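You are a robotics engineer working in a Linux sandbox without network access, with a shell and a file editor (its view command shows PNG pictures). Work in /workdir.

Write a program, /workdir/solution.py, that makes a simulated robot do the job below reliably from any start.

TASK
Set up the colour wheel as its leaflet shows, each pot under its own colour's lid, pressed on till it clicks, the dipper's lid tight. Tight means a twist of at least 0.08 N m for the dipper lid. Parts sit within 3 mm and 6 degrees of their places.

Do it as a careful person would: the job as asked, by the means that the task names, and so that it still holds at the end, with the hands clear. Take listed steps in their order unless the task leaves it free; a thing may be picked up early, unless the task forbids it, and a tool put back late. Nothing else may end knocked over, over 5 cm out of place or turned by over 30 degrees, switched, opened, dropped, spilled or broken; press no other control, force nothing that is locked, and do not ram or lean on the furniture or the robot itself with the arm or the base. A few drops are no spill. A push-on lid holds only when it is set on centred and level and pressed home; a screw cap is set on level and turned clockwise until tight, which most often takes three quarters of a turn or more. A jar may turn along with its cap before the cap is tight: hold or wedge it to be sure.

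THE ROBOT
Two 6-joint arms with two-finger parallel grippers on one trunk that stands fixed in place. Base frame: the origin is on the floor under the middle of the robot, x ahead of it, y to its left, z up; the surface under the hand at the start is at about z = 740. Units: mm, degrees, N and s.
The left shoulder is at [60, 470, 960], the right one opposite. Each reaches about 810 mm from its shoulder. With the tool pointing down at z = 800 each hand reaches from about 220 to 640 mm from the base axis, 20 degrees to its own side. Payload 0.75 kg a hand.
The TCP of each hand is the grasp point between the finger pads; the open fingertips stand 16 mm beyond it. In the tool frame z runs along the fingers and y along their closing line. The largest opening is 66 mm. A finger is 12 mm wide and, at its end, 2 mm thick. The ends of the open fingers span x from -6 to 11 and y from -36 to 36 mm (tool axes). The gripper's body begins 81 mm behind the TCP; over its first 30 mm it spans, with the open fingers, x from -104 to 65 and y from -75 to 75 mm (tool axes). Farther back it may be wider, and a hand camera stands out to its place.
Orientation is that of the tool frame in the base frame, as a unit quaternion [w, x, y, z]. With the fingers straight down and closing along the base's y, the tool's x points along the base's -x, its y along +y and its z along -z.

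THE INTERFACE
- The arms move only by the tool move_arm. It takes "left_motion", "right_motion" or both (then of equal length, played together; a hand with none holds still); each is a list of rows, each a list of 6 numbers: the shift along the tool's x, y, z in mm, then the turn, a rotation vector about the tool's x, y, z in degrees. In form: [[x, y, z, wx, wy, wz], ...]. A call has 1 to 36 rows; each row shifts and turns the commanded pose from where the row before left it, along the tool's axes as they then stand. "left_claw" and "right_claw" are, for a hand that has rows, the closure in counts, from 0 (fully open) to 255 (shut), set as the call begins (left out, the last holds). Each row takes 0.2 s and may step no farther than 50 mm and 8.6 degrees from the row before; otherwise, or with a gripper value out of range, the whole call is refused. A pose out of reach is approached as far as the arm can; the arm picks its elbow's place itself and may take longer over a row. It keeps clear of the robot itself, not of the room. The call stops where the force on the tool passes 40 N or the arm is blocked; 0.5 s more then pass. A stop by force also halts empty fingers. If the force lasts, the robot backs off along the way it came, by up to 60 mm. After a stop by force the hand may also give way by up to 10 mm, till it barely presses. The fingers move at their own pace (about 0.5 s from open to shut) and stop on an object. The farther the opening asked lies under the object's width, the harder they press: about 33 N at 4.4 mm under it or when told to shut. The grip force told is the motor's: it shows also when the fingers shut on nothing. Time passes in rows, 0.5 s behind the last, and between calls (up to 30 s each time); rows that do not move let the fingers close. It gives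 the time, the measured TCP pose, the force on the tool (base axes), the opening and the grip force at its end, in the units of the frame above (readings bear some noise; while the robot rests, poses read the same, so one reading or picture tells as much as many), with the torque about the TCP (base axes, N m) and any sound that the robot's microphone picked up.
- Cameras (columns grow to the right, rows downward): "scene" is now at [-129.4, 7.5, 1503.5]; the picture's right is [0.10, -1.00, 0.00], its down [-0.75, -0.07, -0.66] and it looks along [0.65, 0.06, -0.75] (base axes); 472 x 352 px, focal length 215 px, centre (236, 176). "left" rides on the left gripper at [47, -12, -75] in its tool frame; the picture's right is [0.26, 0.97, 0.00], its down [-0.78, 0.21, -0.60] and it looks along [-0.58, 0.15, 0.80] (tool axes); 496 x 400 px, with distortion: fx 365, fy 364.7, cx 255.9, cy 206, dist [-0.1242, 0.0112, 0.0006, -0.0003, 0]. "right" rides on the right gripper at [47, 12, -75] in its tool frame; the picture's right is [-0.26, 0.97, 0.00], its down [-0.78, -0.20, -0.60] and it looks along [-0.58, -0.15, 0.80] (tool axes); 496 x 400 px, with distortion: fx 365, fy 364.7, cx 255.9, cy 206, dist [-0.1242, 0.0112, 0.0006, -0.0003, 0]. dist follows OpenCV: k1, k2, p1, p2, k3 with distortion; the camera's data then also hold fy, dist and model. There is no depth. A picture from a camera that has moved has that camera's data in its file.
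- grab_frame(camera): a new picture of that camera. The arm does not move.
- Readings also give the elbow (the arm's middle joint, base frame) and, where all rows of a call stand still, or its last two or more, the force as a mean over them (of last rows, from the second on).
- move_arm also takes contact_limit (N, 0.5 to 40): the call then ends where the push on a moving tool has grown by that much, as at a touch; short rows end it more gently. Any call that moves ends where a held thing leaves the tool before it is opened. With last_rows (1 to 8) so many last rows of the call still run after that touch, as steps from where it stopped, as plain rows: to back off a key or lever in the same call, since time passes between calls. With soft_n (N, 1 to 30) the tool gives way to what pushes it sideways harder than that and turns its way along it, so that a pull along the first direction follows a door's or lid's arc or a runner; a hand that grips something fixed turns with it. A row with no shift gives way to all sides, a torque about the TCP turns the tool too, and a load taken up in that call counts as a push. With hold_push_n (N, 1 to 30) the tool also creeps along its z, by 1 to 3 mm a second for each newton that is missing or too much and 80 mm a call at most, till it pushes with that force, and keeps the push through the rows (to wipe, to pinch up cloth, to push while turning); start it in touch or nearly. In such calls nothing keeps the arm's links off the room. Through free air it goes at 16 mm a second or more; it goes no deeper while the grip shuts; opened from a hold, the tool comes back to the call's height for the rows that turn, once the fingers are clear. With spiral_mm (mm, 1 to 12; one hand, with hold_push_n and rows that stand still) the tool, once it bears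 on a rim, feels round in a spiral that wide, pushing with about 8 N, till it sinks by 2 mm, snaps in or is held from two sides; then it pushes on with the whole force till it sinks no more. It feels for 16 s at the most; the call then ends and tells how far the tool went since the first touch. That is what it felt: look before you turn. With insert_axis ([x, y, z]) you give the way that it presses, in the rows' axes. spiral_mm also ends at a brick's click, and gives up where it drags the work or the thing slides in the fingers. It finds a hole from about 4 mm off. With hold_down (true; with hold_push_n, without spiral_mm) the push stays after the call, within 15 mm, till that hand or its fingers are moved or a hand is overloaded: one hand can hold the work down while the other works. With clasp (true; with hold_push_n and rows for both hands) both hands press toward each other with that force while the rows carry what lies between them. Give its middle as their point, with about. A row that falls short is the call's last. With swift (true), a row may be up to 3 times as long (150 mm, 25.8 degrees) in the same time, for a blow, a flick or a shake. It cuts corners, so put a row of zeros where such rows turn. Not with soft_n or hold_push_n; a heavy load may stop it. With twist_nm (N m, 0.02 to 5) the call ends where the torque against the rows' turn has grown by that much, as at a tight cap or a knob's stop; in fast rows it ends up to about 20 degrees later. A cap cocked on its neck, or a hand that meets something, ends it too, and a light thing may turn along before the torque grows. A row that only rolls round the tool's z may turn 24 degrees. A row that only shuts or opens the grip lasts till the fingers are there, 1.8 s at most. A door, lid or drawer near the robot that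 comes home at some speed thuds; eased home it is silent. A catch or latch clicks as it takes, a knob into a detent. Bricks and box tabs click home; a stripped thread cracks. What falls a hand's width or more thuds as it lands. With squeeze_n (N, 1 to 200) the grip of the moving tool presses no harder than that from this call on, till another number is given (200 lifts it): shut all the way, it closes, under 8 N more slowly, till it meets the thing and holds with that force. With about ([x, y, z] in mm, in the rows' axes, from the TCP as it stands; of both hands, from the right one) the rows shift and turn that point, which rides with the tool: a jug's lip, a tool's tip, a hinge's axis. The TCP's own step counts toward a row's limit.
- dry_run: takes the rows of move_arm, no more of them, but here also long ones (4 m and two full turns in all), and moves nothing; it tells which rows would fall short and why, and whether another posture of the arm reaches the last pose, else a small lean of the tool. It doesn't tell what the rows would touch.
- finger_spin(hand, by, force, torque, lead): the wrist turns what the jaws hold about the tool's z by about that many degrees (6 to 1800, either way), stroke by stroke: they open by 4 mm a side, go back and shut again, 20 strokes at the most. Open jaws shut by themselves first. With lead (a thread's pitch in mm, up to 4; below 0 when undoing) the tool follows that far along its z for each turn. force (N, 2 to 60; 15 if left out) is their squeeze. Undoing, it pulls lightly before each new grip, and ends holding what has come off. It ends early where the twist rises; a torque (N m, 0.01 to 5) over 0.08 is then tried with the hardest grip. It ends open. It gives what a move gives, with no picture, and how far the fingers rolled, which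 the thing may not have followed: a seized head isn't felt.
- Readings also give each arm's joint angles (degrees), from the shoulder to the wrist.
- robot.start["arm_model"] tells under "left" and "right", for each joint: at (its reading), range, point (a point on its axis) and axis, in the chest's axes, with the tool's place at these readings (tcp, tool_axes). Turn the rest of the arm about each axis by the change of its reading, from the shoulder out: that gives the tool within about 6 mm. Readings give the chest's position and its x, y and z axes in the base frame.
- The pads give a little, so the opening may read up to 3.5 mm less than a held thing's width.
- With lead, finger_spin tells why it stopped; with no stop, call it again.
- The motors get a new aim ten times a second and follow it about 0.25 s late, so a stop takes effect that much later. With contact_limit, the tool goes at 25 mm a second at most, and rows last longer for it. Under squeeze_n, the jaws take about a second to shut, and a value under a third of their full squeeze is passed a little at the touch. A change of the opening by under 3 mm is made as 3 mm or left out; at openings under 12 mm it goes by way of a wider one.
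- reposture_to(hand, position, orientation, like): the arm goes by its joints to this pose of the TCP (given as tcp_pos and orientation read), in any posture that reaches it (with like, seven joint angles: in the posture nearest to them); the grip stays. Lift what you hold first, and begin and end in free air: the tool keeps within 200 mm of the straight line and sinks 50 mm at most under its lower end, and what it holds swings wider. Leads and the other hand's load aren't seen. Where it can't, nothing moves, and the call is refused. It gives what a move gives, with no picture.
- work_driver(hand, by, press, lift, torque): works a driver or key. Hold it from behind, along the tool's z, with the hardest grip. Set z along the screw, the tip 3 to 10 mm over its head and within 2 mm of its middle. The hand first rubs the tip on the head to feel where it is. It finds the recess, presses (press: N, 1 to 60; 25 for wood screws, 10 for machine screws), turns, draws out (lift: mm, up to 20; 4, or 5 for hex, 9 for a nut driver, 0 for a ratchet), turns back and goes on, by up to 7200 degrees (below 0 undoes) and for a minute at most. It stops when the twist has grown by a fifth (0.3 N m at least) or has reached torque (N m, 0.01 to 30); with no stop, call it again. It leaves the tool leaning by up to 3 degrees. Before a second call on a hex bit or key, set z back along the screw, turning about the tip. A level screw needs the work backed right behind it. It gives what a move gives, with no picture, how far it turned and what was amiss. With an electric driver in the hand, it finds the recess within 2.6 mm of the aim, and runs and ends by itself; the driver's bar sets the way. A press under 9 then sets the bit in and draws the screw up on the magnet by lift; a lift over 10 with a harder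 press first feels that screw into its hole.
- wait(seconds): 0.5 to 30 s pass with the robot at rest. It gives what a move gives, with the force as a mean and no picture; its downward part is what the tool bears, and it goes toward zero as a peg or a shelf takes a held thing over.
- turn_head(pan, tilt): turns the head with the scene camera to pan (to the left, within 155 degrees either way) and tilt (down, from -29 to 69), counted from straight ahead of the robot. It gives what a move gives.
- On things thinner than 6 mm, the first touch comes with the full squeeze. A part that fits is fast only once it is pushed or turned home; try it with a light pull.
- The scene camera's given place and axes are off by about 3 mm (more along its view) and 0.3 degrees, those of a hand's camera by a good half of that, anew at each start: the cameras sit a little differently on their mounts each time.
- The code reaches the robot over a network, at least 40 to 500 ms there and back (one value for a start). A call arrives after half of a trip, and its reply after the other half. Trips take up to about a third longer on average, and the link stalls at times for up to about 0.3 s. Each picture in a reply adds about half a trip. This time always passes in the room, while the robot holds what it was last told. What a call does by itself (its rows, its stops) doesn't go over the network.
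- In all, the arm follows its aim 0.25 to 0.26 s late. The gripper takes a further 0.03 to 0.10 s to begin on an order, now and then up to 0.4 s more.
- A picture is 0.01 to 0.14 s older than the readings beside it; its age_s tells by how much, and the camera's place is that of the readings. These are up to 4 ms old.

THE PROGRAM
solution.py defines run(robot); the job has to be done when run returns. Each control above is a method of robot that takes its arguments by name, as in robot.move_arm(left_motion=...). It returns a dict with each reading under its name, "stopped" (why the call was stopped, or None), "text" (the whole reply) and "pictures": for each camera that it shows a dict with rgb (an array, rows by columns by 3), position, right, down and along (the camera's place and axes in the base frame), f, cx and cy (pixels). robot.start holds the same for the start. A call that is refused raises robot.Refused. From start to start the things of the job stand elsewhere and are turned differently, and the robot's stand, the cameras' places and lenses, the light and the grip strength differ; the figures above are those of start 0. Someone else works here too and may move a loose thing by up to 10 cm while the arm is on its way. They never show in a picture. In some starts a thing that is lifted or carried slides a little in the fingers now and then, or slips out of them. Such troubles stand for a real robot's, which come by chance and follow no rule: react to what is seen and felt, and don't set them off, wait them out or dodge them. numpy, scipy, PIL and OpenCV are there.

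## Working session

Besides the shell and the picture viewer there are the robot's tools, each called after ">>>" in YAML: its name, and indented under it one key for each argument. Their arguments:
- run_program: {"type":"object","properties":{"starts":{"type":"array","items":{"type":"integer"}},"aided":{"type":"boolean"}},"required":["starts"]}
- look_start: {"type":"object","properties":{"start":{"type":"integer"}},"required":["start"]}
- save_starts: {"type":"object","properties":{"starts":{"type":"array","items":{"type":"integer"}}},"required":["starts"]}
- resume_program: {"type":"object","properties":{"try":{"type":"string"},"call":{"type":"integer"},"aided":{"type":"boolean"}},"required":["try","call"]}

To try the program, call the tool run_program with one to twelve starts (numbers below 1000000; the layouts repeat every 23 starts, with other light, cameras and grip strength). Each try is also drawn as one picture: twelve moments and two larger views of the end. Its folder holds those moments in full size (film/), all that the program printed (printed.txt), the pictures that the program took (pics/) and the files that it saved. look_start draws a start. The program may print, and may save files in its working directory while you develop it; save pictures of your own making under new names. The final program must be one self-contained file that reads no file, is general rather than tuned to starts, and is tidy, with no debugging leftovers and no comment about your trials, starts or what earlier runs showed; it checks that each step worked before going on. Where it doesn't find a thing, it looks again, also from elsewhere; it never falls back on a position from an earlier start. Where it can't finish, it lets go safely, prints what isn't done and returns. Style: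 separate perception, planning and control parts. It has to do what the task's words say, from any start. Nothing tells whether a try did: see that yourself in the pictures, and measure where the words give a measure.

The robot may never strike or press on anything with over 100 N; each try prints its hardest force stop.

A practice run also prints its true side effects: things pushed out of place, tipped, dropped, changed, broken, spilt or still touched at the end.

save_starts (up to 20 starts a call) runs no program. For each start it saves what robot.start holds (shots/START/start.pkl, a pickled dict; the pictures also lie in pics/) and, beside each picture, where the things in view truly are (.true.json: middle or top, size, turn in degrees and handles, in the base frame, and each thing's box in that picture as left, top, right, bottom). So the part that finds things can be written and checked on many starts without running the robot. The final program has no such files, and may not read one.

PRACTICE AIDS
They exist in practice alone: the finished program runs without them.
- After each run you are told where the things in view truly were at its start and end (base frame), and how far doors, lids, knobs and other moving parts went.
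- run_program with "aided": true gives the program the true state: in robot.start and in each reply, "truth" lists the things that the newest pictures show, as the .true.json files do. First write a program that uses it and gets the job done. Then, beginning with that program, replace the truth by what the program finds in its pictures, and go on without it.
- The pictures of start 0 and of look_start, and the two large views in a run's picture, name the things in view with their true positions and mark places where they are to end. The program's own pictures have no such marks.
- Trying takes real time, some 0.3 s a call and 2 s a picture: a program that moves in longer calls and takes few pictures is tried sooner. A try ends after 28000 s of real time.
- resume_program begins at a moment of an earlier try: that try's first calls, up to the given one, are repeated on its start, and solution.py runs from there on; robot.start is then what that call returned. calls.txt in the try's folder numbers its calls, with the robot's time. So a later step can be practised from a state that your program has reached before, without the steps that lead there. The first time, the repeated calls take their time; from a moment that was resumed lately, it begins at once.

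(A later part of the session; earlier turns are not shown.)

```bash
cd /workdir && cat src/d_plan.py src/f_job.py
```

```text
# ======================================================================================
# Planning: what stands where, and where the hand fits
# ======================================================================================

SAFE_Z = 824.0
STANDOFF = 50.0
HOVER = 43.0


@lru_cache(maxsize=None)
def hand_shape(opening):
    """Points over the hand in the tool frame, and the margin that each should keep."""
    z = np.array([16.5, 12, 6, 0, -8, -16, -26, -36, -48, -60, -70, -81.0])
    rear, front, thick = -1.7 + 0.36 * (z - 16.5), 8.2 - 0.2 * (z - 16.5), 2.4 - 0.43 * (z - 16.5)
    corners = [(rear, 0 * z), (front, 0 * z), (rear, thick), ((rear + front) / 2, thick), (front, thick)]
    fingers = [np.c_[x, side * (opening / 2 + out), z] for x, out in corners for side in (-1, 1)]
    x, y = (a.ravel() for a in np.meshgrid(np.linspace(-104, 65, 12), np.linspace(-75, 75, 11)))
    rim = (np.abs(y) == 75) | (x == -104) | (x == 65)
    body = [np.c_[x, y, np.full(len(x), -81.0)], np.c_[x, y, np.full(len(x), -111.0)][rim]]
    camera = [[x, y, -69.0] for x in (52.0, 66.0) for y in (-22.0, -8.0, 8.0, 22.0)]
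    wrist = [ring(45.0, 8, z)[0] for z in (-160.0, -220.0)]
    points = np.vstack(fingers + body + [camera] + wrist)
    return points, 0.03 * (TIP[2] - points[:, 2])


def part_shape(kind):
    """Points on the edges of a part, in its own frame."""
    return np.vstack([ring(kind.radius, 16, z)[0] for z in (0.0, -kind.height)])


def seat_of(part):
    """Pose of a part that sits in its place, in the wheel's frame; lids are just laid on."""
    if part.colour:
        height = POT.height + (LID_LAID if part.kind is LID else 0.0)
        return frame(np.eye(3), WELL_RING * well_direction(part.colour) + (height - WELL_DEPTH) * UP)
    height = DIPPER.height + (CAP_LAID if part.kind is CAP else 0.0)
    return frame(turn_z(np.pi / 6), (height - WELL_DEPTH) * UP)


def base_of(part):
    """The part that a lid closes; None for other parts."""
    return {LID: Part(POT, part.colour), CAP: THE_DIPPER}.get(part.kind)


class Table:
    """The mat, the wheel, the loose parts and the parts that sit in the wheel."""

    def __init__(self, mat, wheel):
        self.mat, self.wheel = mat, wheel
        self.loose = {}
        self.seated = {}

    def poses(self):
        return {**self.loose, **{part: self.wheel @ seat for part, seat in self.seated.items()}}

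    def seat(self, part):
        """Where a part is to be laid; a lid goes where the part that it closes really sits."""
        seat = seat_of(part)
        if base_of(part) in self.seated:
            seat[:2, 3] = self.seated[base_of(part)][:2, 3]
        return self.wheel @ seat

    def empty_wells(self):
        return [colour for colour in COLOURS if Part(POT, colour) not in self.seated]

    def on_mat(self, points):
        """Points in the mat's frame."""
        return apply(inverse(self.mat), points)

    def off_mat(self, points):
        """How far outside the mat's edge the points lie; negative over it."""
        return (np.abs(self.on_mat(points)[..., :2]) - MAT_HALF).max(-1)

    def off_wheel(self, points):
        return np.linalg.norm(points[..., :2] - self.wheel[:2, 3], axis=-1) - WHEEL_RADIUS

    def holds(self, points):
        """Whether the points lie over the part of the table that can be worked on."""
        local = self.on_mat(points)
        return (points[..., 0] > STAND_FRONT) & (local[..., 0] < MAT_HALF[0] + 10) & (np.abs(local[..., 1]) < 560)

    def floor(self, points, margin=0.0):
        """Height of what lies under the points, or within a margin of them."""
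        return np.where(self.off_wheel(points) < margin, WHEEL_Z,
                        np.where(self.off_mat(points) < margin, MAT_Z, TABLE_Z))

    def room(self, points, margins=0.0, without=()):
        """Least distance from the points to a part, the robot's stand or the leaflet, which leans
        back behind the mat; negative if they dig into what lies under them."""
        if (points[:, 2] + 2 - 2 * margins < self.floor(points)).any():
            return -1.0
        leaflet = MAT_HALF[0] + 15 + 0.3 * (points[:, 2] - TABLE_Z) - self.on_mat(points)[:, 0]
        stand = np.maximum(points[:, 0] - STAND_FRONT, points[:, 2] - STAND_TOP) - 2 * margins
        room = (np.minimum(leaflet, stand) - margins).min()
        middle = points.mean(0)
        for part, pose in self.poses().items():
            if part not in without and np.linalg.norm(pose[:2, 3] - middle[:2]) < 220:
                local = (points - pose[:3, 3]) @ pose[:3, :3]
                aside = np.hypot(local[:, 0], local[:, 1]) - part.kind.radius
                beyond = np.maximum(local[:, 2], -part.kind.height - local[:, 2])
                room = min(room, (np.hypot(np.maximum(aside, 0), np.maximum(beyond, 0)) - margins).min())
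        return room

    def free_spots(self, part):
        """Poses in which a part could stand with room round it, those between the arms first."""
        others = np.array([pose[:2, 3] for other, pose in self.poses().items() if other != part] or [[0, 0]])
        spots = []
        for x in -MAT_HALF[0] + np.array([-100.0, -50.0, 45.0, 100.0, 160.0]):
            for y in np.arange(-360.0, 361.0, 40.0):
                spot = apply(self.mat, [x, y, 0.0])
                spot[2] = self.floor(spot) + part.kind.height
                room = min(np.linalg.norm(others - spot[:2], axis=1).min() - 20, self.off_wheel(spot))
                if room > part.kind.radius + 20:
                    spots.append(frame(np.eye(3), spot))
        return sorted(spots, key=lambda spot: abs(spot[1, 3]) + 2 * abs(spot[0, 3] - 330))


def lift_needed(arm, tool):
    """How far the tool has to rise till the hand and its load clear every part."""
    points = np.vstack([hand_shape(FULL_OPENING)[0], *arm.load_shape()])
    return max(0.0, SAFE_Z - apply(tool, points)[:, 2].min())


def crossing(arm, goal):
    """Poses that lead from above the tool to above the goal, clear of all parts.  The tool goes
    straight; its attitude follows the joints, which keeps the wrist from stretching out."""
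    def raised(tool):
        return shifted(tool, lift_needed(arm, tool) * UP)

    start, goal = raised(arm.pose), raised(goal)
    first, last = arm.chain.solve(start), arm.chain.solve(goal)
    way = goal[:3, 3] - start[:3, 3]
    count = int(max(np.linalg.norm(way) / 150, np.abs(last - first)[3:].max() / 0.5)) + 1
    return [raised(frame(arm.chain.pose(first + share * (last - first))[:3, :3], start[:3, 3] + share * way))
            for share in np.linspace(0, 1, count + 1)]


def parking(arm):
    return frame(attitude(0.0, 0.0), arm.chain.shoulder + [230.0, 0.0, -10.0])


def survey_spots(table, sweep):
    """Points to look at, row by row; each of three sweeps covers the gaps of those before it."""
    xs, ys = (((-225, -75, 75), range(340, -341, -170)), ((-225, -75, 75), range(-425, 426, 170)),
              ((-290, -150, 0), range(480, -481, -120)))[sweep]
    return [apply(table.mat, [x, y, 8.0]) for row, y in enumerate(ys) for x in xs[::-1 if row % 2 else 1]]


def viewpoint(arm, table, target, distance, yaw=0.0, pitch=0.0, roll=0.0, high=0.15):
    """A tool pose, clear of everything, from which the hand's camera sees the target `high` of
    its focal length above the picture's middle.  None if the arm has no such pose."""
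    spot = apply(arm.mount, distance * unit(np.array([0.0, -high, 1.0])))
    points, margins = hand_shape(FULL_OPENING)
    for extra in rad(np.arange(0, 75, 3)):
        rotation = attitude(heading(target - arm.chain.shoulder) + yaw, pitch + extra) @ turn_z(roll)
        tool = frame(rotation, target - rotation @ spot)
        tool = shifted(tool, lift_needed(arm, tool) * UP)
        if arm.reaches(tool, rad(22)) and table.room(apply(tool, points), margins) > 10:
            return tool
    return None


# ======================================================================================
# Planning: grasps and ways to the wheel
# ======================================================================================

SPINS = rad(np.arange(0, 360, 10))
LEANS = rad([-46, -38, -25, -12, 0, 8, 16, 22, 27, 31, 35, 40, 45, 50, 55])
SEATING_LEANS = np.flatnonzero((LEANS > rad(-15)) & (LEANS < rad(42)))
RESTING_COST = 4.0
MOST_DROP = 6.0
STROKE = rad(90)

Move = namedtuple("Move", "cost arm grasp goal")
NO_MOVE = Move(np.inf, None, None, None)


def grasp_on(kind, spin, lean):
    """Pose of the tool in a part's frame."""
    rotation = attitude(spin, lean)
    return frame(rotation, -kind.depth * UP - rotation @ (TIP + [4 * np.sin(lean), 0.0, -kind.inset]))


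def strain(arm, tool):
    """How awkward a pose is for the arm's joints; inf if it is out of reach."""
    if not arm.reaches(tool):
        return np.inf
    _, lean, bend, twist, wrist, roll = np.degrees(arm.chain.solve(tool))
    pitch = np.degrees(np.arccos(min(1.0, -tool[2, 2])))
    return ((max(0.0, lean - 76) / 2) ** 2 + (max(0.0, 45 - bend) / 16) ** 2 + (max(0.0, 30 - wrist) / 10) ** 2
            + (max(0.0, pitch - 15) / 18) ** 2 + (twist / 60) ** 2 + (roll / 120) ** 2)


def room_round(table, part, tool):
    """The room that the open hand has round a part, in this pose and on its way in."""
    points, margins = hand_shape(part.kind.opening)
    points = np.vstack([apply(backed(tool, distance), points) for distance in (0.0, 15.0)])
    return table.room(points, np.r_[margins, margins], (part, base_of(part)))


def effort(arm, table, part, tool):
    """How awkward it is to have the open hand round a part in this pose; inf if it can't be."""
    cost = strain(arm, tool)
    if not np.isfinite(cost) or not arm.reaches(backed(tool, STANDOFF)):
        return np.inf
    room = room_round(table, part, tool)
    return cost + (max(0.0, 8 - room) / 2.5) ** 2 if room > 1.0 else np.inf


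def efforts(arm, table, part, pose, leans):
    """The effort of the better grasps on a part that stands so, by lean and spin.  The jaws
    close level, so a tilted part leaves only two spins."""
    costs = np.full((len(LEANS), len(SPINS)), np.inf)
    spins = range(0, len(SPINS), len(SPINS) // 2 if tilt_of(pose) > rad(8) else 1)
    for i in leans:
        tools = {j: pose @ grasp_on(part.kind, SPINS[j], LEANS[i]) for j in spins}
        for least, j in sorted((strain(arm, tool), j) for j, tool in tools.items()):
            if least < costs[i].min() + (3.0 if part.kind is DIPPER else 0.0):
                costs[i, j] = effort(arm, table, part, tools[j])
    return costs


def best_move(arm, part, taking, giving, goal):
    """Pairs the efforts of taking a part and of giving it up.  A round part may be given up at
    any spin; the dipper's foot fits only every sixth of a turn."""
    period = len(SPINS) // 6 if part.kind is DIPPER else 1
    giving = giving.reshape(len(LEANS), -1, period).min(1)
    costs = taking + np.tile(giving, len(SPINS) // period) + (np.minimum(LEANS, 0)[:, None] / 0.6) ** 2
    i, j = np.unravel_index(costs.argmin(), costs.shape)
    return Move(costs[i, j], arm, grasp_on(part.kind, SPINS[j], LEANS[i]), goal)


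def usable(costs):
    return np.flatnonzero(np.isfinite(costs).any(1))


def cheapest(moves):
    return min([NO_MOVE, *moves], key=lambda move: move.cost)


def plan_move(arms, table, part, direct=True):
    """The next move of a loose part: to its seat (goal None) or, where no hand can well take it
    there, to a spot from which one can.  Its cost is that of the whole way; inf if there is none."""
    seat = shifted(table.seat(part), (0.0 if base_of(part) else MOST_DROP) * UP)
    taking = {arm: efforts(arm, table, part, table.loose[part], range(len(LEANS))) for arm in arms}
    seating = {arm: efforts(arm, table, part, seat, SEATING_LEANS) for arm in arms}
    best = cheapest(best_move(arm, part, taking[arm], seating[arm], None) for arm in arms if direct)
    least = RESTING_COST + min(c.min() for c in taking.values()) + min(c.min() for c in seating.values())
    for count, spot in enumerate(table.free_spots(part) if np.isfinite(least) else ()):
        if best.cost < least + 1.0 + count / 4:
            break
        resting = {arm: efforts(arm, table, part, spot, np.union1d(usable(taking[arm]), usable(seating[arm])))
                   for arm in arms}
        first = cheapest(best_move(arm, part, taking[arm], resting[arm], spot) for arm in arms)
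        second = cheapest(best_move(arm, part, resting[arm], seating[arm], None) for arm in arms)
        best = cheapest([best, first._replace(cost=first.cost + second.cost + RESTING_COST)])
    if tilt_of(table.loose[part]) > rad(60) and min(c.min() for c in taking.values()) > 8.0:
        shift = plan_lying_move(arms, table, part)
        return shift if np.isfinite(shift.cost) else best
    return best


def plan_lying_move(arms, table, part):
    """A move that lays a lying part down again where a hand can slant onto its top to stand it up."""
    def slanting(pose):
        return min(efforts(arm, table, part, pose, [1]).min() for arm in arms)

    goals = [stance(spot[:3, 3] + (part.kind.radius - part.kind.height) * UP, -direction(yaw))
             for spot in table.free_spots(part) for yaw in rad([-60, -30, 0, 30, 60])]
    goals = sorted(((slanting(goal), k, goal) for k, goal in enumerate(goals)))[:12]
    grasps = [grasp_on(part.kind, spin, rad(lean)) for spin in (0.0, np.pi) for lean in (-90, -75, -60, 75, 90, 105)]
    return cheapest(Move(later + effort(arm, table, part, table.loose[part] @ grasp)
                         + effort(arm, table, part, goal @ grasp), arm, grasp, goal)
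                    for later, _, goal in goals for arm in arms for grasp in grasps)


def shut_in(arms, table, part):
    """Whether a part that can be taken now will be hard to take once those before it are seated."""
    def ease(state):
        return min(efforts(arm, state, part, table.loose[part], range(len(LEANS))).min() for arm in arms)

    later = Table(table.mat, table.wheel)
    later.seated = {other: seat_of(other) for other in STEPS[:STEPS.index(part)]}
    later.loose = {other: pose for other, pose in table.loose.items() if other not in later.seated}
    return table.off_wheel(table.loose[part][:3, 3]) < 150 and ease(later) > ease(table) + 3.0


def blocker_of(arms, table, part):
    """A loose neighbour that keeps the hands from a part and can itself be moved; None if none."""
    def distance(other):
        return np.linalg.norm(table.loose[other][:3, 3] - table.loose[part][:3, 3])

    for other in sorted(table.loose, key=distance)[1:4]:
        cleared = copy.copy(table)
        cleared.loose = {key: pose for key, pose in table.loose.items() if key != other}
        if plan_move(arms, cleared, part).arm and plan_move(arms, table, other, direct=False).arm:
            return other
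    return None


def plan_release(arm, table, goal, drops):
    """The tool's pose for letting go of the arm's load at one of `drops` above a goal; None if
    there is none."""
    part = arm.load
    spins = SPINS[::len(SPINS) // (2 if tilt_of(goal) > rad(60) else 6 if part.kind is DIPPER else len(SPINS))]
    options = [(drop / 3, shifted(goal, drop * UP) @ frame(turn_z(spin), 0.0) @ inverse(arm.held))
               for drop in drops for spin in spins]
    costs = [extra + effort(arm, table, part, tool) for extra, tool in options]
    return options[int(np.argmin(costs))][1] if np.isfinite(min(costs)) else None


def hovering(tool):
    """A pose above a place of release, from which the camera sees past the load onto its seat."""
    return shifted(tool, HOVER * UP - tool[:3, :3] @ [17.0, 0.0, 40.0] * [1, 1, 0])


def plan_strokes(arms, table, cap):
    """The arm, and the tool's poses along a clockwise stroke, for screwing a cap that stands so."""
    strokes = []
    for arm in arms:
        spins = heading(cap[:3, 3] - arm.chain.shoulder) + np.linspace(STROKE / 2, -STROKE / 2, 19)
        for lean in LEANS[LEANS > 0]:
            tools = [frame(np.eye(3), cap[:3, 3]) @ grasp_on(CAP, spin, lean) for spin in spins]
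            strokes.append((max(effort(arm, table, THE_CAP, tool) for tool in tools[::6]), arm, tools))
    cost, arm, tools = min(strokes, key=lambda stroke: stroke[0])
    return (arm, tools) if np.isfinite(cost) else (None, None)


# ======================================================================================
# The job: finding its bearings
# ======================================================================================

# Views of the wheel for calibration: distance, and the tool's yaw, pitch and roll in degrees.
CALIBRATION_VIEWS = ((300, 0, -10, 0), (240, 35, 5, 0), (330, 30, 0, 35), (220, 0, 12, -30), (250, -35, 5, 0),
                     (330, -30, 0, -35), (210, 0, 12, 30), (250, 0, 22, 0), (185, 0, 5, 0))
HEAD_POSES = ((0, 50), (0, 38), (25, 50), (-25, 50), (0, 62))


class Stuck(Exception):
    """The job can't go on."""


class Scout:
    """Moves the hands' cameras over the table and keeps the table's model up to date."""

    def __init__(self, robot):
        self.robot = robot
        self.arms = [Arm(robot, hand) for hand in HANDS]
        self.out = set(self.arms)
        self.table = None

    def travel(self, arm, goal, opening=FULL_OPENING):
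        """Takes the tool up, across and down to the goal.  False if the arm was stopped."""
        for other in self.out - {arm}:
            self.park(other)
        self.out.add(arm)
        up, *across = crossing(arm, goal)
        return ((up[2, 3] < arm.pose[2, 3] + 3 or arm.move(up, speed=110.0))
                and arm.move(*across, speed=170.0 if arm.load else 220.0, opening=None if arm.load else opening)
                and (across[-1][2, 3] < goal[2, 3] + 1 or arm.move(goal, speed=110.0)))

    def park(self, arm):
        up, *across = crossing(arm, parking(arm))
        arm.move(up, speed=110.0)
        arm.move(*across, speed=220.0, opening=FULL_OPENING)
        self.out.discard(arm)

    def find_table(self):
        """Finds the wheel and the mat with the head's camera."""
        for arm in self.arms:
            self.park(arm)
        for pan, tilt in HEAD_POSES:
            self.robot.turn_head(pan=pan, tilt=tilt)
            picture = self.robot.grab_frame(camera="scene")["pictures"]["scene"]
            view = View(picture, camera_pose(picture))
            wheel, contrast = search_wheel(view, frame(np.eye(3), [520.0, 0.0, WHEEL_Z]), 330)
            if contrast > 0.45:
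                self.table = Table(search_mat(view, wheel[:3, 3]), wheel)
                return
        raise Stuck("the colour wheel was not found")

    def calibrate(self, arm):
        """Fits the arm's errors to views of the wheel, starting afresh if the wheel is moved.
        Gives what the fit was made from."""
        table, model = self.table, None
        for distance, *turns in CALIBRATION_VIEWS * 4:
            goal = viewpoint(arm, table, table.wheel[:3, 3], distance, *rad(turns))
            if goal is None or not self.travel(arm, goal):
                continue
            picture = arm.picture()
            if model is None:
                start = self.robot.start
                arm.mount = locate_camera([(start["pictures"][arm.hand], start[arm.hand + "_gripper_width"]),
                                           (picture, arm.opening)], arm.mount)
                model = ArmModel(arm.read_chain, arm.mount, [])
            view = arm.view(picture)
            seen = sight_bare_wheel(view, table.wheel, oriented=bool(model.sightings))
            if seen is None:
                continue
            if np.linalg.norm(seen[:3, 3] - table.wheel[:3, 3]) > 35:
                model.sightings.clear()
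            model.sightings.append((arm.angles, inverse(view.pose) @ seen))
            [truth], wheel, misfit = fit_arms([model], levelled(seen, WHEEL_Z))
            if misfit > 1.5:
                del model.sightings[:-1]
                table.wheel = levelled(seen, WHEEL_Z)
                continue
            (arm.chain, arm.mount), table.wheel = truth, wheel
            if len(model.sightings) == len(CALIBRATION_VIEWS):
                return model
        raise Stuck(f"the {arm.hand} hand's camera gave no steady view of the wheel")

    def calibrate_both(self):
        """Calibrates each arm, makes sure that both saw the wheel in one place, and fits them together."""
        models, wheels = {}, {}
        for arm in self.arms:
            models[arm], wheels[arm] = self.calibrate(arm), self.table.wheel
        for arm in self.arms * 3:
            moved = inverse(wheels[arm]) @ self.find_wheel(arm)
            if np.linalg.norm(moved[:3, 3]) < 3:
                break
            wheels[arm] = self.table.wheel
            models[arm].sightings[:] = [(angles, seen @ moved) for angles, seen in models[arm].sightings]
        truths, self.table.wheel, _ = fit_arms(list(models.values()), levelled(self.table.wheel, WHEEL_Z))
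        for arm, truth in zip(models, truths):
            arm.chain, arm.mount = truth

    def find_wheel(self, arm):
        """Looks for the wheel from above, and all round its last place if it isn't there."""
        table = self.table
        for offset in ((0, 0), (0, 90), (0, -90), (90, 0), (-90, 0)):
            goal = viewpoint(arm, table, table.wheel[:3, 3] + [*offset, 0], 300, pitch=rad(-15), high=0.1)
            if goal is not None and self.travel(arm, goal):
                view = arm.view()
                guess, _ = search_wheel(view, table.wheel, 140, table.empty_wells())
                if self.update_wheel(arm, view, guess, (10, 6, 3, 2), least=50):
                    return table.wheel
        raise Stuck("the colour wheel was lost")

    def update_wheel(self, arm, view, guess, spans=(6, 3, 2), least=20):
        """Fits the wheel near a guess, leaving out what parts cover.  False if it isn't there."""
        table = self.table
        view = view.without([apply(guess @ seat, part_shape(part.kind)) for part, seat in table.seated.items()]
                            + [apply(pose, part_shape(part.kind)) for part, pose in table.loose.items()]
                            + [apply(arm.pose, points) for points in arm.load_shape()])
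        outline = wheel_outline(table.empty_wells(), THE_DIPPER not in table.seated)
        fit = fit_outline([view], guess, outline, spans, doubt_of(6, 1.0, 0.3, 4), levelled(guess, WHEEL_Z))
        if fit.matched < least or fit.share < 0.55:
            return False
        table.wheel = fit.pose
        return True

    def look_down(self, point):
        """A view from high above a point, by the nearer hand that can give one; None if none can."""
        for arm in sorted(self.arms, key=lambda arm: -arm.side * point[1] - 40 * (arm in self.out)):
            goal = viewpoint(arm, self.table, point, 290, pitch=rad(-21), high=0.2)
            if goal is not None and self.travel(arm, goal):
                return arm.view()
        return None

    def survey(self):
        """Looks over the whole table: first for the mat's edges, then for all parts."""
        table = self.table
        views = [view for view in map(self.look_down, survey_spots(table, 0)) if view]
        table.mat = fit_outline(views, table.mat, mat_outline(), (24, 12, 6, 3), doubt_of(8, 0.1, 0.02, 1.5), slack=1.5).pose
        table.loose = agree([sighting for view in views for sighting in sight_parts(view, table)])
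        missing = [part for part in STEPS if part not in table.loose]
        if missing:
            self.search(missing, survey_spots(table, 1) + survey_spots(table, 2))

    def search(self, wanted, spots):
        """Looks at one spot after another till the wanted parts are found, and takes note of others
        that have moved."""
        table, sightings = self.table, []
        known = {part: pose for part, pose in table.loose.items() if part not in wanted}
        for view in filter(None, map(self.look_down, spots)):
            sightings += [sighting for sighting in sight_parts(view, table) if not mistaken(sighting, known)]
            found = agree(sightings)
            table.loose.update({part: pose for part, pose in found.items() if part not in table.loose
                                or np.linalg.norm(pose[:3, 3] - table.loose[part][:3, 3]) > 10})
            for part in wanted:
                if part in table.loose and (pose := recognise(view, part, table.loose[part])) is not None:
                    table.loose[part] = found[part] = pose
            if all(part in found for part in wanted):
                return
        raise Stuck(", ".join(f"the {part}" for part in wanted if part not in found) + " could not be found")

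    def locate(self, part):
        """Makes sure where a loose part is, looking ever farther round its last place."""
        place = self.table.loose[part][:3, 3]
        spots = [spot for round_ in range(3) for spot in survey_spots(self.table, round_)]
        self.search([part], [place, *(place + ring(70.0, 4)[0]), *sorted(spots, key=lambda spot: np.linalg.norm(spot - place))])

    def locate_foot(self):
        """Finds out how the dipper's six-sided foot is turned."""
        table, sights = self.table, []
        pose = table.loose[THE_DIPPER]
        arm = max(self.arms, key=lambda arm: arm.side * pose[1, 3])
        for yaw in rad([-40, 0, 40]):
            goal = viewpoint(arm, table, pose[:3, 3] - 35 * UP, 185, yaw, rad(-10), high=0.0)
            if goal is not None and self.travel(arm, goal):
                view = arm.view()
                if (seen := recognise(view, THE_DIPPER, pose)) is not None:
                    sights.append((view, seen))
        if len(sights) < 2 or np.ptp([seen[:3, 3] for _, seen in sights], axis=0).max() > 5:
            return False
        table.loose[THE_DIPPER] = frame(turn_z(orient_dipper(sights)), sights[-1][1][:3, 3])
        return True
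```

```bash
cd /workdir && cat src/c_parts.py
```

```text
# ======================================================================================
# Perception: the parts
# ======================================================================================

HUES = np.array([53.0, 22.0, 1.0, 329.0, 270.0, 229.0, 183.0, 104.0])

Sighting = namedtuple("Sighting", "part eye pose quality")


def facing(view, pose):
    """The camera as seen from a part: its direction across the part's axis, and the sine of its
    height above the part's top."""
    toward = unit(apply(inverse(pose), view.eye))
    return unit(toward * [1, 1, 0]), toward[2]


def pot_outline(view, pose):
    """The paint's edge in the top, which blur draws in from afar; for a pot that lies, also the
    edges round its side."""
    near, rise = facing(view, pose)
    outline = Outline()
    if rise > 0.3:
        outline.add_circle(0.0, POT.face - 0.0025 * max(0.0, np.linalg.norm(pose[:3, 3] - view.eye) - 140), 48, WHITER)
    if tilt_of(pose) > rad(45) or rise <= 0.3:
        side = np.cross(UP, near)
        angles = rad(np.linspace(-60, 60, 16))[:, None]
        arc = near * np.cos(angles) + side * np.sin(angles)
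        outline.add(NECK_RADIUS * arc - NECK_HEIGHT * UP, np.cross(UP, arc), UP, WHITER)
        if rise < 0.6:
            outline.add(PAINT_RADIUS * arc - PAINT_DEPTH * UP, np.cross(UP, arc), -UP, WHITER)
            for out in (side, -side):
                outline.add(PAINT_RADIUS * out + near - np.linspace(9, 29, 14)[:, None] * UP, UP, out, WHITER)
    return outline


def lid_outline(view, pose):
    return Outline().add_circle(0.0, LID.face, 48, WHITER)


def dipper_outline(view, pose):
    near, _ = facing(view, pose)
    return (Outline().add_circle(0.0, RIM_RADII[0], 60, ANY)
            .add_circle(0.0, RIM_RADII[1], 60, ANY, lambda outward: outward @ near < 0.0))


def cap_outline(view, pose):
    near, _ = facing(view, pose)
    return (Outline().add_circle(0.0, CAP.radius, 60, BRIGHTER, lambda outward: outward @ near < 0.1)
            .add_circle((0.5 - CAP.height) * UP, CAP.radius, 60, BRIGHTER, lambda outward: outward @ near > 0.3))


OUTLINES = {POT: pot_outline, LID: lid_outline, DIPPER: dipper_outline, CAP: cap_outline}


def fit_part(view, kind, guess, reach, doubt=None):
    """Fits a part that is within `reach` mm of a guessed pose; without a doubt, a resting one."""
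    scale = view.focal[0] / np.linalg.norm(guess[:3, 3] - view.eye)
    spans = [round(reach * scale / 1.7 ** k) for k in range(6) if reach * scale / 1.7 ** k > 3] + [3, 2]
    slack = scale * (1.0 if kind is POT and tilt_of(guess) > rad(45) else 0.35)
    doubt = resting_doubt(guess) if doubt is None else doubt
    return fit_outline([view], guess, OUTLINES[kind], spans, doubt, slack=max(1.0, slack))


def resting_doubt(pose):
    """How far from a guess a part may be that lies, leans or stands."""
    if tilt_of(pose) > rad(60):
        return doubt_of(5, 0.5, 0.5, 15)
    return doubt_of(5, 3, 6, 0.01) if tilt_of(pose) > rad(8) else doubt_of(5, 0.5, 0.3, 0.01)


def ways_to_rest(view, table, kind, pixel):
    """The poses in which a part's top could show round a pixel: upright or, for a lid, leaning
    down from an edge."""
    ways = []
    for level in (WHEEL_Z, MAT_Z, TABLE_Z):
        top = view.on_level(pixel, level + kind.height)
        if table.floor(top, 4.0) >= level >= table.floor(top, kind.radius - 10):
            ways.append(frame(np.eye(3), top))
    points, outward = ring(kind.radius + 4, 24)
    levels = table.floor(view.on_level(pixel, MAT_Z + kind.height / 2) + points)
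    if kind.height < kind.radius and np.ptp(levels) > 0:
        downhill = unit((levels.mean() - levels) @ outward)
        ways.append(stance(view.on_level(pixel, levels.min() + kind.height + kind.radius / 2.3), UP + 0.6 * downhill))
    return ways


def colours_at(view, pose, points):
    """The picture's colours at those points of a part that are in view."""
    points = apply(pose, points)
    return view.sample(view.project(points))[view.shows(points)]


def hsv_of(colour):
    return cv2.cvtColor(np.float32([[colour]]), cv2.COLOR_RGB2HSV)[0, 0]


def colour_index(hue):
    return np.abs(wrap(np.asarray(hue)[..., None] - HUES, 360)).argmin(-1)


def paint_and_white(view, kind, pose):
    """Colours seen on a pot's or lid's paint, and on its white rim."""
    near, rise = facing(view, pose)
    if rise > 0.5:
        return colours_at(view, pose, ring(8.0, 16)[0]), colours_at(view, pose, ring(1.09 * kind.face, 24)[0])
    arc = np.array([turn_z(angle) @ near for angle in rad(np.arange(-40, 41, 10))])
    return (colours_at(view, pose, PAINT_RADIUS * arc - 18 * UP), colours_at(view, pose, NECK_RADIUS * arc - 3 * UP))


def colour_of(view, kind, pose):
    """The colour of a pot or lid in that pose; None unless paint lies beside white there."""
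    paint, white = paint_and_white(view, kind, pose)
    if min(len(paint), len(white)) < 4:
        return None
    paint, white = np.median(paint, 0), white[white.min(1).argsort()[-len(white) // 3]]
    (hue, saturation, _), tinge = hsv_of(paint), hsv_of(white)[1]
    if saturation > 0.14 and tinge < min(0.3, 0.6 * saturation) and white.min() > max(120, paint.min() + 30):
        return COLOURS[colour_index(hue)]
    return None


def kind_by_rim(view, pose, face):
    """Whether a coloured top of that radius has a lid's broad white rim or a pot's narrow one."""
    paint, *rim = (colours_at(view, pose, ring(share * face, 32)[0]).min(1) for share in (0.7, 1.06, 1.12, 1.18))
    white = np.percentile(np.concatenate(rim), 90)
    return POT if white - np.percentile(rim[-1], 35) > 0.26 * (white - np.median(paint)) else LID


def patches(view, masks, areas, level):
    """Middles, in pixels, of the compact patches in some masks whose area in mm² is in a range."""
    found = []
    for mask in masks:
        _, _, stats, middles = cv2.connectedComponentsWithStats((mask & (view.open > 0)).astype(np.uint8), connectivity=4)
        compact = (stats[:, 4] > 80) & (stats[:, 4] > 0.45 * stats[:, 2] * stats[:, 3])
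        for size, middle in zip(stats[1:, 4][compact[1:]], middles[1:][compact[1:]]):
            sight = view.on_level(middle, level) - view.eye
            area = size * (sight @ view.pose[:3, 2] / view.focal[0]) ** 2
            if areas[0] < area < areas[1] and all(np.linalg.norm(middle - other) > 4 for other in found):
                found.append(middle)
    return found


def standing_at(view, table, pixel, height):
    """The point on a pixel's line of sight that is that high above what lies under it."""
    for level in (WHEEL_Z, MAT_Z, TABLE_Z):
        point = view.on_level(pixel, level + height)
        if table.floor(point) >= level:
            return point


def sight_standing(view, table, pixel):
    """Sightings of a pot or lid whose top shows round a pixel."""
    found = []
    for kind in (POT, LID):
        for guess in ways_to_rest(view, table, kind, pixel):
            fit = fit_part(view, kind, guess, 4.0)
            colour = colour_of(view, kind, fit.pose) if fit.in_view > 42 and fit.share > 0.65 else None
            if colour and kind_by_rim(view, fit.pose, kind.face) is kind:
                found.append(Sighting(Part(kind, colour), view.eye, fit.pose, fit.share))
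    return found


def sight_lying(view, table, pixel):
    """Sightings of a lying pot whose side shows round a pixel."""
    middle = standing_at(view, table, pixel, POT.radius)
    axes = direction(rad(np.arange(0, 360, 5)))
    around = view.sample(view.project(middle + 8 * UP + np.arange(12.0, 22.0)[:, None, None] * axes))
    whiteness = (2 * around.min(2) - around.max(2)).max(0)
    axis = axes[gaussian_filter1d(whiteness, 4, mode="wrap").argmax()]
    fit = fit_part(view, POT, stance(middle + 22 * axis, axis), 5.0)
    colour = colour_of(view, POT, fit.pose) if fit.matched > 36 and fit.share > 0.65 else None
    return [Sighting(Part(POT, colour), view.eye, fit.pose, 0.6 * fit.share)] if colour else []


def sight_painted(view, table):
    """The pots and lids in a view."""
    hue, saturation, value = cv2.split(cv2.cvtColor(cv2.GaussianBlur(view.image, (0, 0), 0.7), cv2.COLOR_RGB2HSV))
    index = np.where(value > 40, colour_index(np.arange(361))[hue.astype(int)], -1)
    masks = [(index == k) & (saturation > least) for least in (0.62, 0.48, 0.34, 0.22, 0.13) for k in range(len(HUES))]
    found = []
    for pixel in patches(view, masks, (200, 1300), WHEEL_Z):
        if table.holds(view.on_level(pixel, WHEEL_Z)):
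            found += sight_standing(view, table, pixel) or sight_lying(view, table, pixel)
    return found


def sight_cap(view, table):
    """Sightings of the black lid."""
    value = cv2.GaussianBlur(view.image, (0, 0), 1.0).max(2)
    found = []
    for pixel in patches(view, [value < most for most in (60, 80, 100, 120)], (1100, 3000), MAT_Z):
        middle = standing_at(view, table, pixel, CAP.height / 2)
        if table.holds(middle):
            fit = fit_part(view, CAP, frame(np.eye(3), middle + CAP.height / 2 * UP), 6.0, doubt_of(5, 1, 5, 0.01))
            if fit.matched > 28 and fit.share > 0.6:
                found.append(Sighting(THE_CAP, view.eye, fit.pose, fit.matched / 56))
    return found


def search_rim(view, centre, reach):
    """The likeliest place for the dipper's rim near a centre and on its level: a round edge about
    a bright, colourless inside.  Gives its score, about 0.7 at best, and the place."""
    plan = Overhead(view, centre, reach + 32, 0.6)
    radius = np.linalg.norm(plan.offsets(30), axis=2)
    brighter = plan.contrast(np.log(plan.colours.min(2) + 10), radius < 17, abs(radius - 25) < 4, 0.7)
    tinge = plan.mean(1 - plan.colours.min(2) / (plan.colours.max(2) + 1), radius < 10)[0]
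    likely = np.clip(0.8 + 4 * brighter, 0, 1) * np.clip(2.8 - 10 * tinge, 0, 1)
    return plan.peak(plan.roundness(18.2, 20.6) * np.maximum(likely, 0.8 * (reach < 20)), reach)


def sight_dipper(view, table):
    score, middle = search_rim(view, view.on_level(view.centre, MAT_Z + DIPPER.height), 140)
    if score < 0.42 or not table.holds(middle):
        return []
    guess = frame(np.eye(3), standing_at(view, table, view.project(middle), DIPPER.height))
    return [Sighting(THE_DIPPER, view.eye, fit_part(view, DIPPER, guess, 1.0).pose, score)]


def sight_parts(view, table):
    """Sightings of the parts that aren't seated yet."""
    view = view.without([apply(table.wheel @ seat, part_shape(part.kind)) for part, seat in table.seated.items()])
    found = sight_painted(view, table)
    found += [] if THE_CAP in table.seated else sight_cap(view, table)
    found += [] if THE_DIPPER in table.seated else sight_dipper(view, table)
    return [sighting for sighting in found if sighting.part not in table.seated]


def mistaken(sighting, poses):
    """Whether a sighting shows the top of another part, of the same colour, whose pose is known."""
    sight = unit(sighting.pose[:3, 3] - sighting.eye)
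    return any(part != sighting.part and part.colour == sighting.part.colour
               and np.linalg.norm(np.cross(sight, pose[:3, 3] - sighting.eye)) < 10 for part, pose in poses.items())


def agree(sightings):
    """The pose of each part on which most sightings agree."""
    def support(one):
        return one.quality / 2 + sum(other.quality for other in sightings if other.part == one.part
                                     and np.linalg.norm(other.pose[:3, 3] - one.pose[:3, 3]) < 8
                                     and angle_between(other.pose[:3, 2], one.pose[:3, 2]) < rad(15))

    poses = {}
    for sighting in sorted(sightings, key=support, reverse=True):
        if sighting.part not in poses and not mistaken(sighting, poses):
            poses[sighting.part] = sighting.pose
    return poses


def recognise(view, part, guess, doubt=None):
    """The pose of a part that is expected within about 8 mm of a guess; None if it isn't there."""
    if part.kind is DIPPER:
        score, middle = search_rim(view, guess[:3, 3], 8)
        return fit_part(view, DIPPER, frame(guess[:3, :3], middle), 1.0, doubt).pose if score > 0.25 else None
    fits = []
    for offset in np.vstack([np.zeros(3), ring(6.0, 6)[0]]):
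        fits.append(fit_part(view, part.kind, shifted(guess, offset), 4.0, doubt))
        if fits[-1].share > 0.85:
            break
    fit = max(fits, key=lambda fit: fit.matched)
    if fit.matched < 18 or fit.share < 0.55:
        return None
    if part.colour:
        paint = paint_and_white(view, part.kind, fit.pose)[0]
        if len(paint) == 0 or abs(wrap(hsv_of(paint.mean(0))[0] - HUES[COLOURS.index(part.colour)], 360)) > 35:
            return None
    return fit.pose


def orient_dipper(sights):
    """The heading of a flat of the dipper's foot, from (view, pose)s of the standing dipper."""
    spins = rad(np.arange(0, 60, 0.5))
    normals = direction(spins[:, None] + np.arange(6) * np.pi / 3)[:, :, None]
    edges = HEX_APOTHEM * normals + np.linspace(-12, 12, 12)[:, None] * np.cross(UP, normals)
    scores = np.zeros(len(spins))
    for view, pose in sights:
        near = normals @ unit((view.eye - pose[:3, 3]) * [1, 1, 0]) > 0.1
        for height in HEX_HEIGHTS:
            points = pose[:3, 3] + edges + (height - DIPPER.height) * UP
            inside, outside = (view.sample(view.project(points + step * normals).reshape(len(spins), -1, 2)).mean(2)
                               for step in (-0.7, 0.7))
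            drop = np.tanh(5 * np.log((inside + 10) / (outside + 10))).reshape(points.shape[:3])
            scores += (drop * near * view.shows(points.reshape(len(spins), -1, 3)).reshape(drop.shape)).sum((1, 2))
    return spins[gaussian_filter1d(scores, 3, mode="wrap").argmax()]
```

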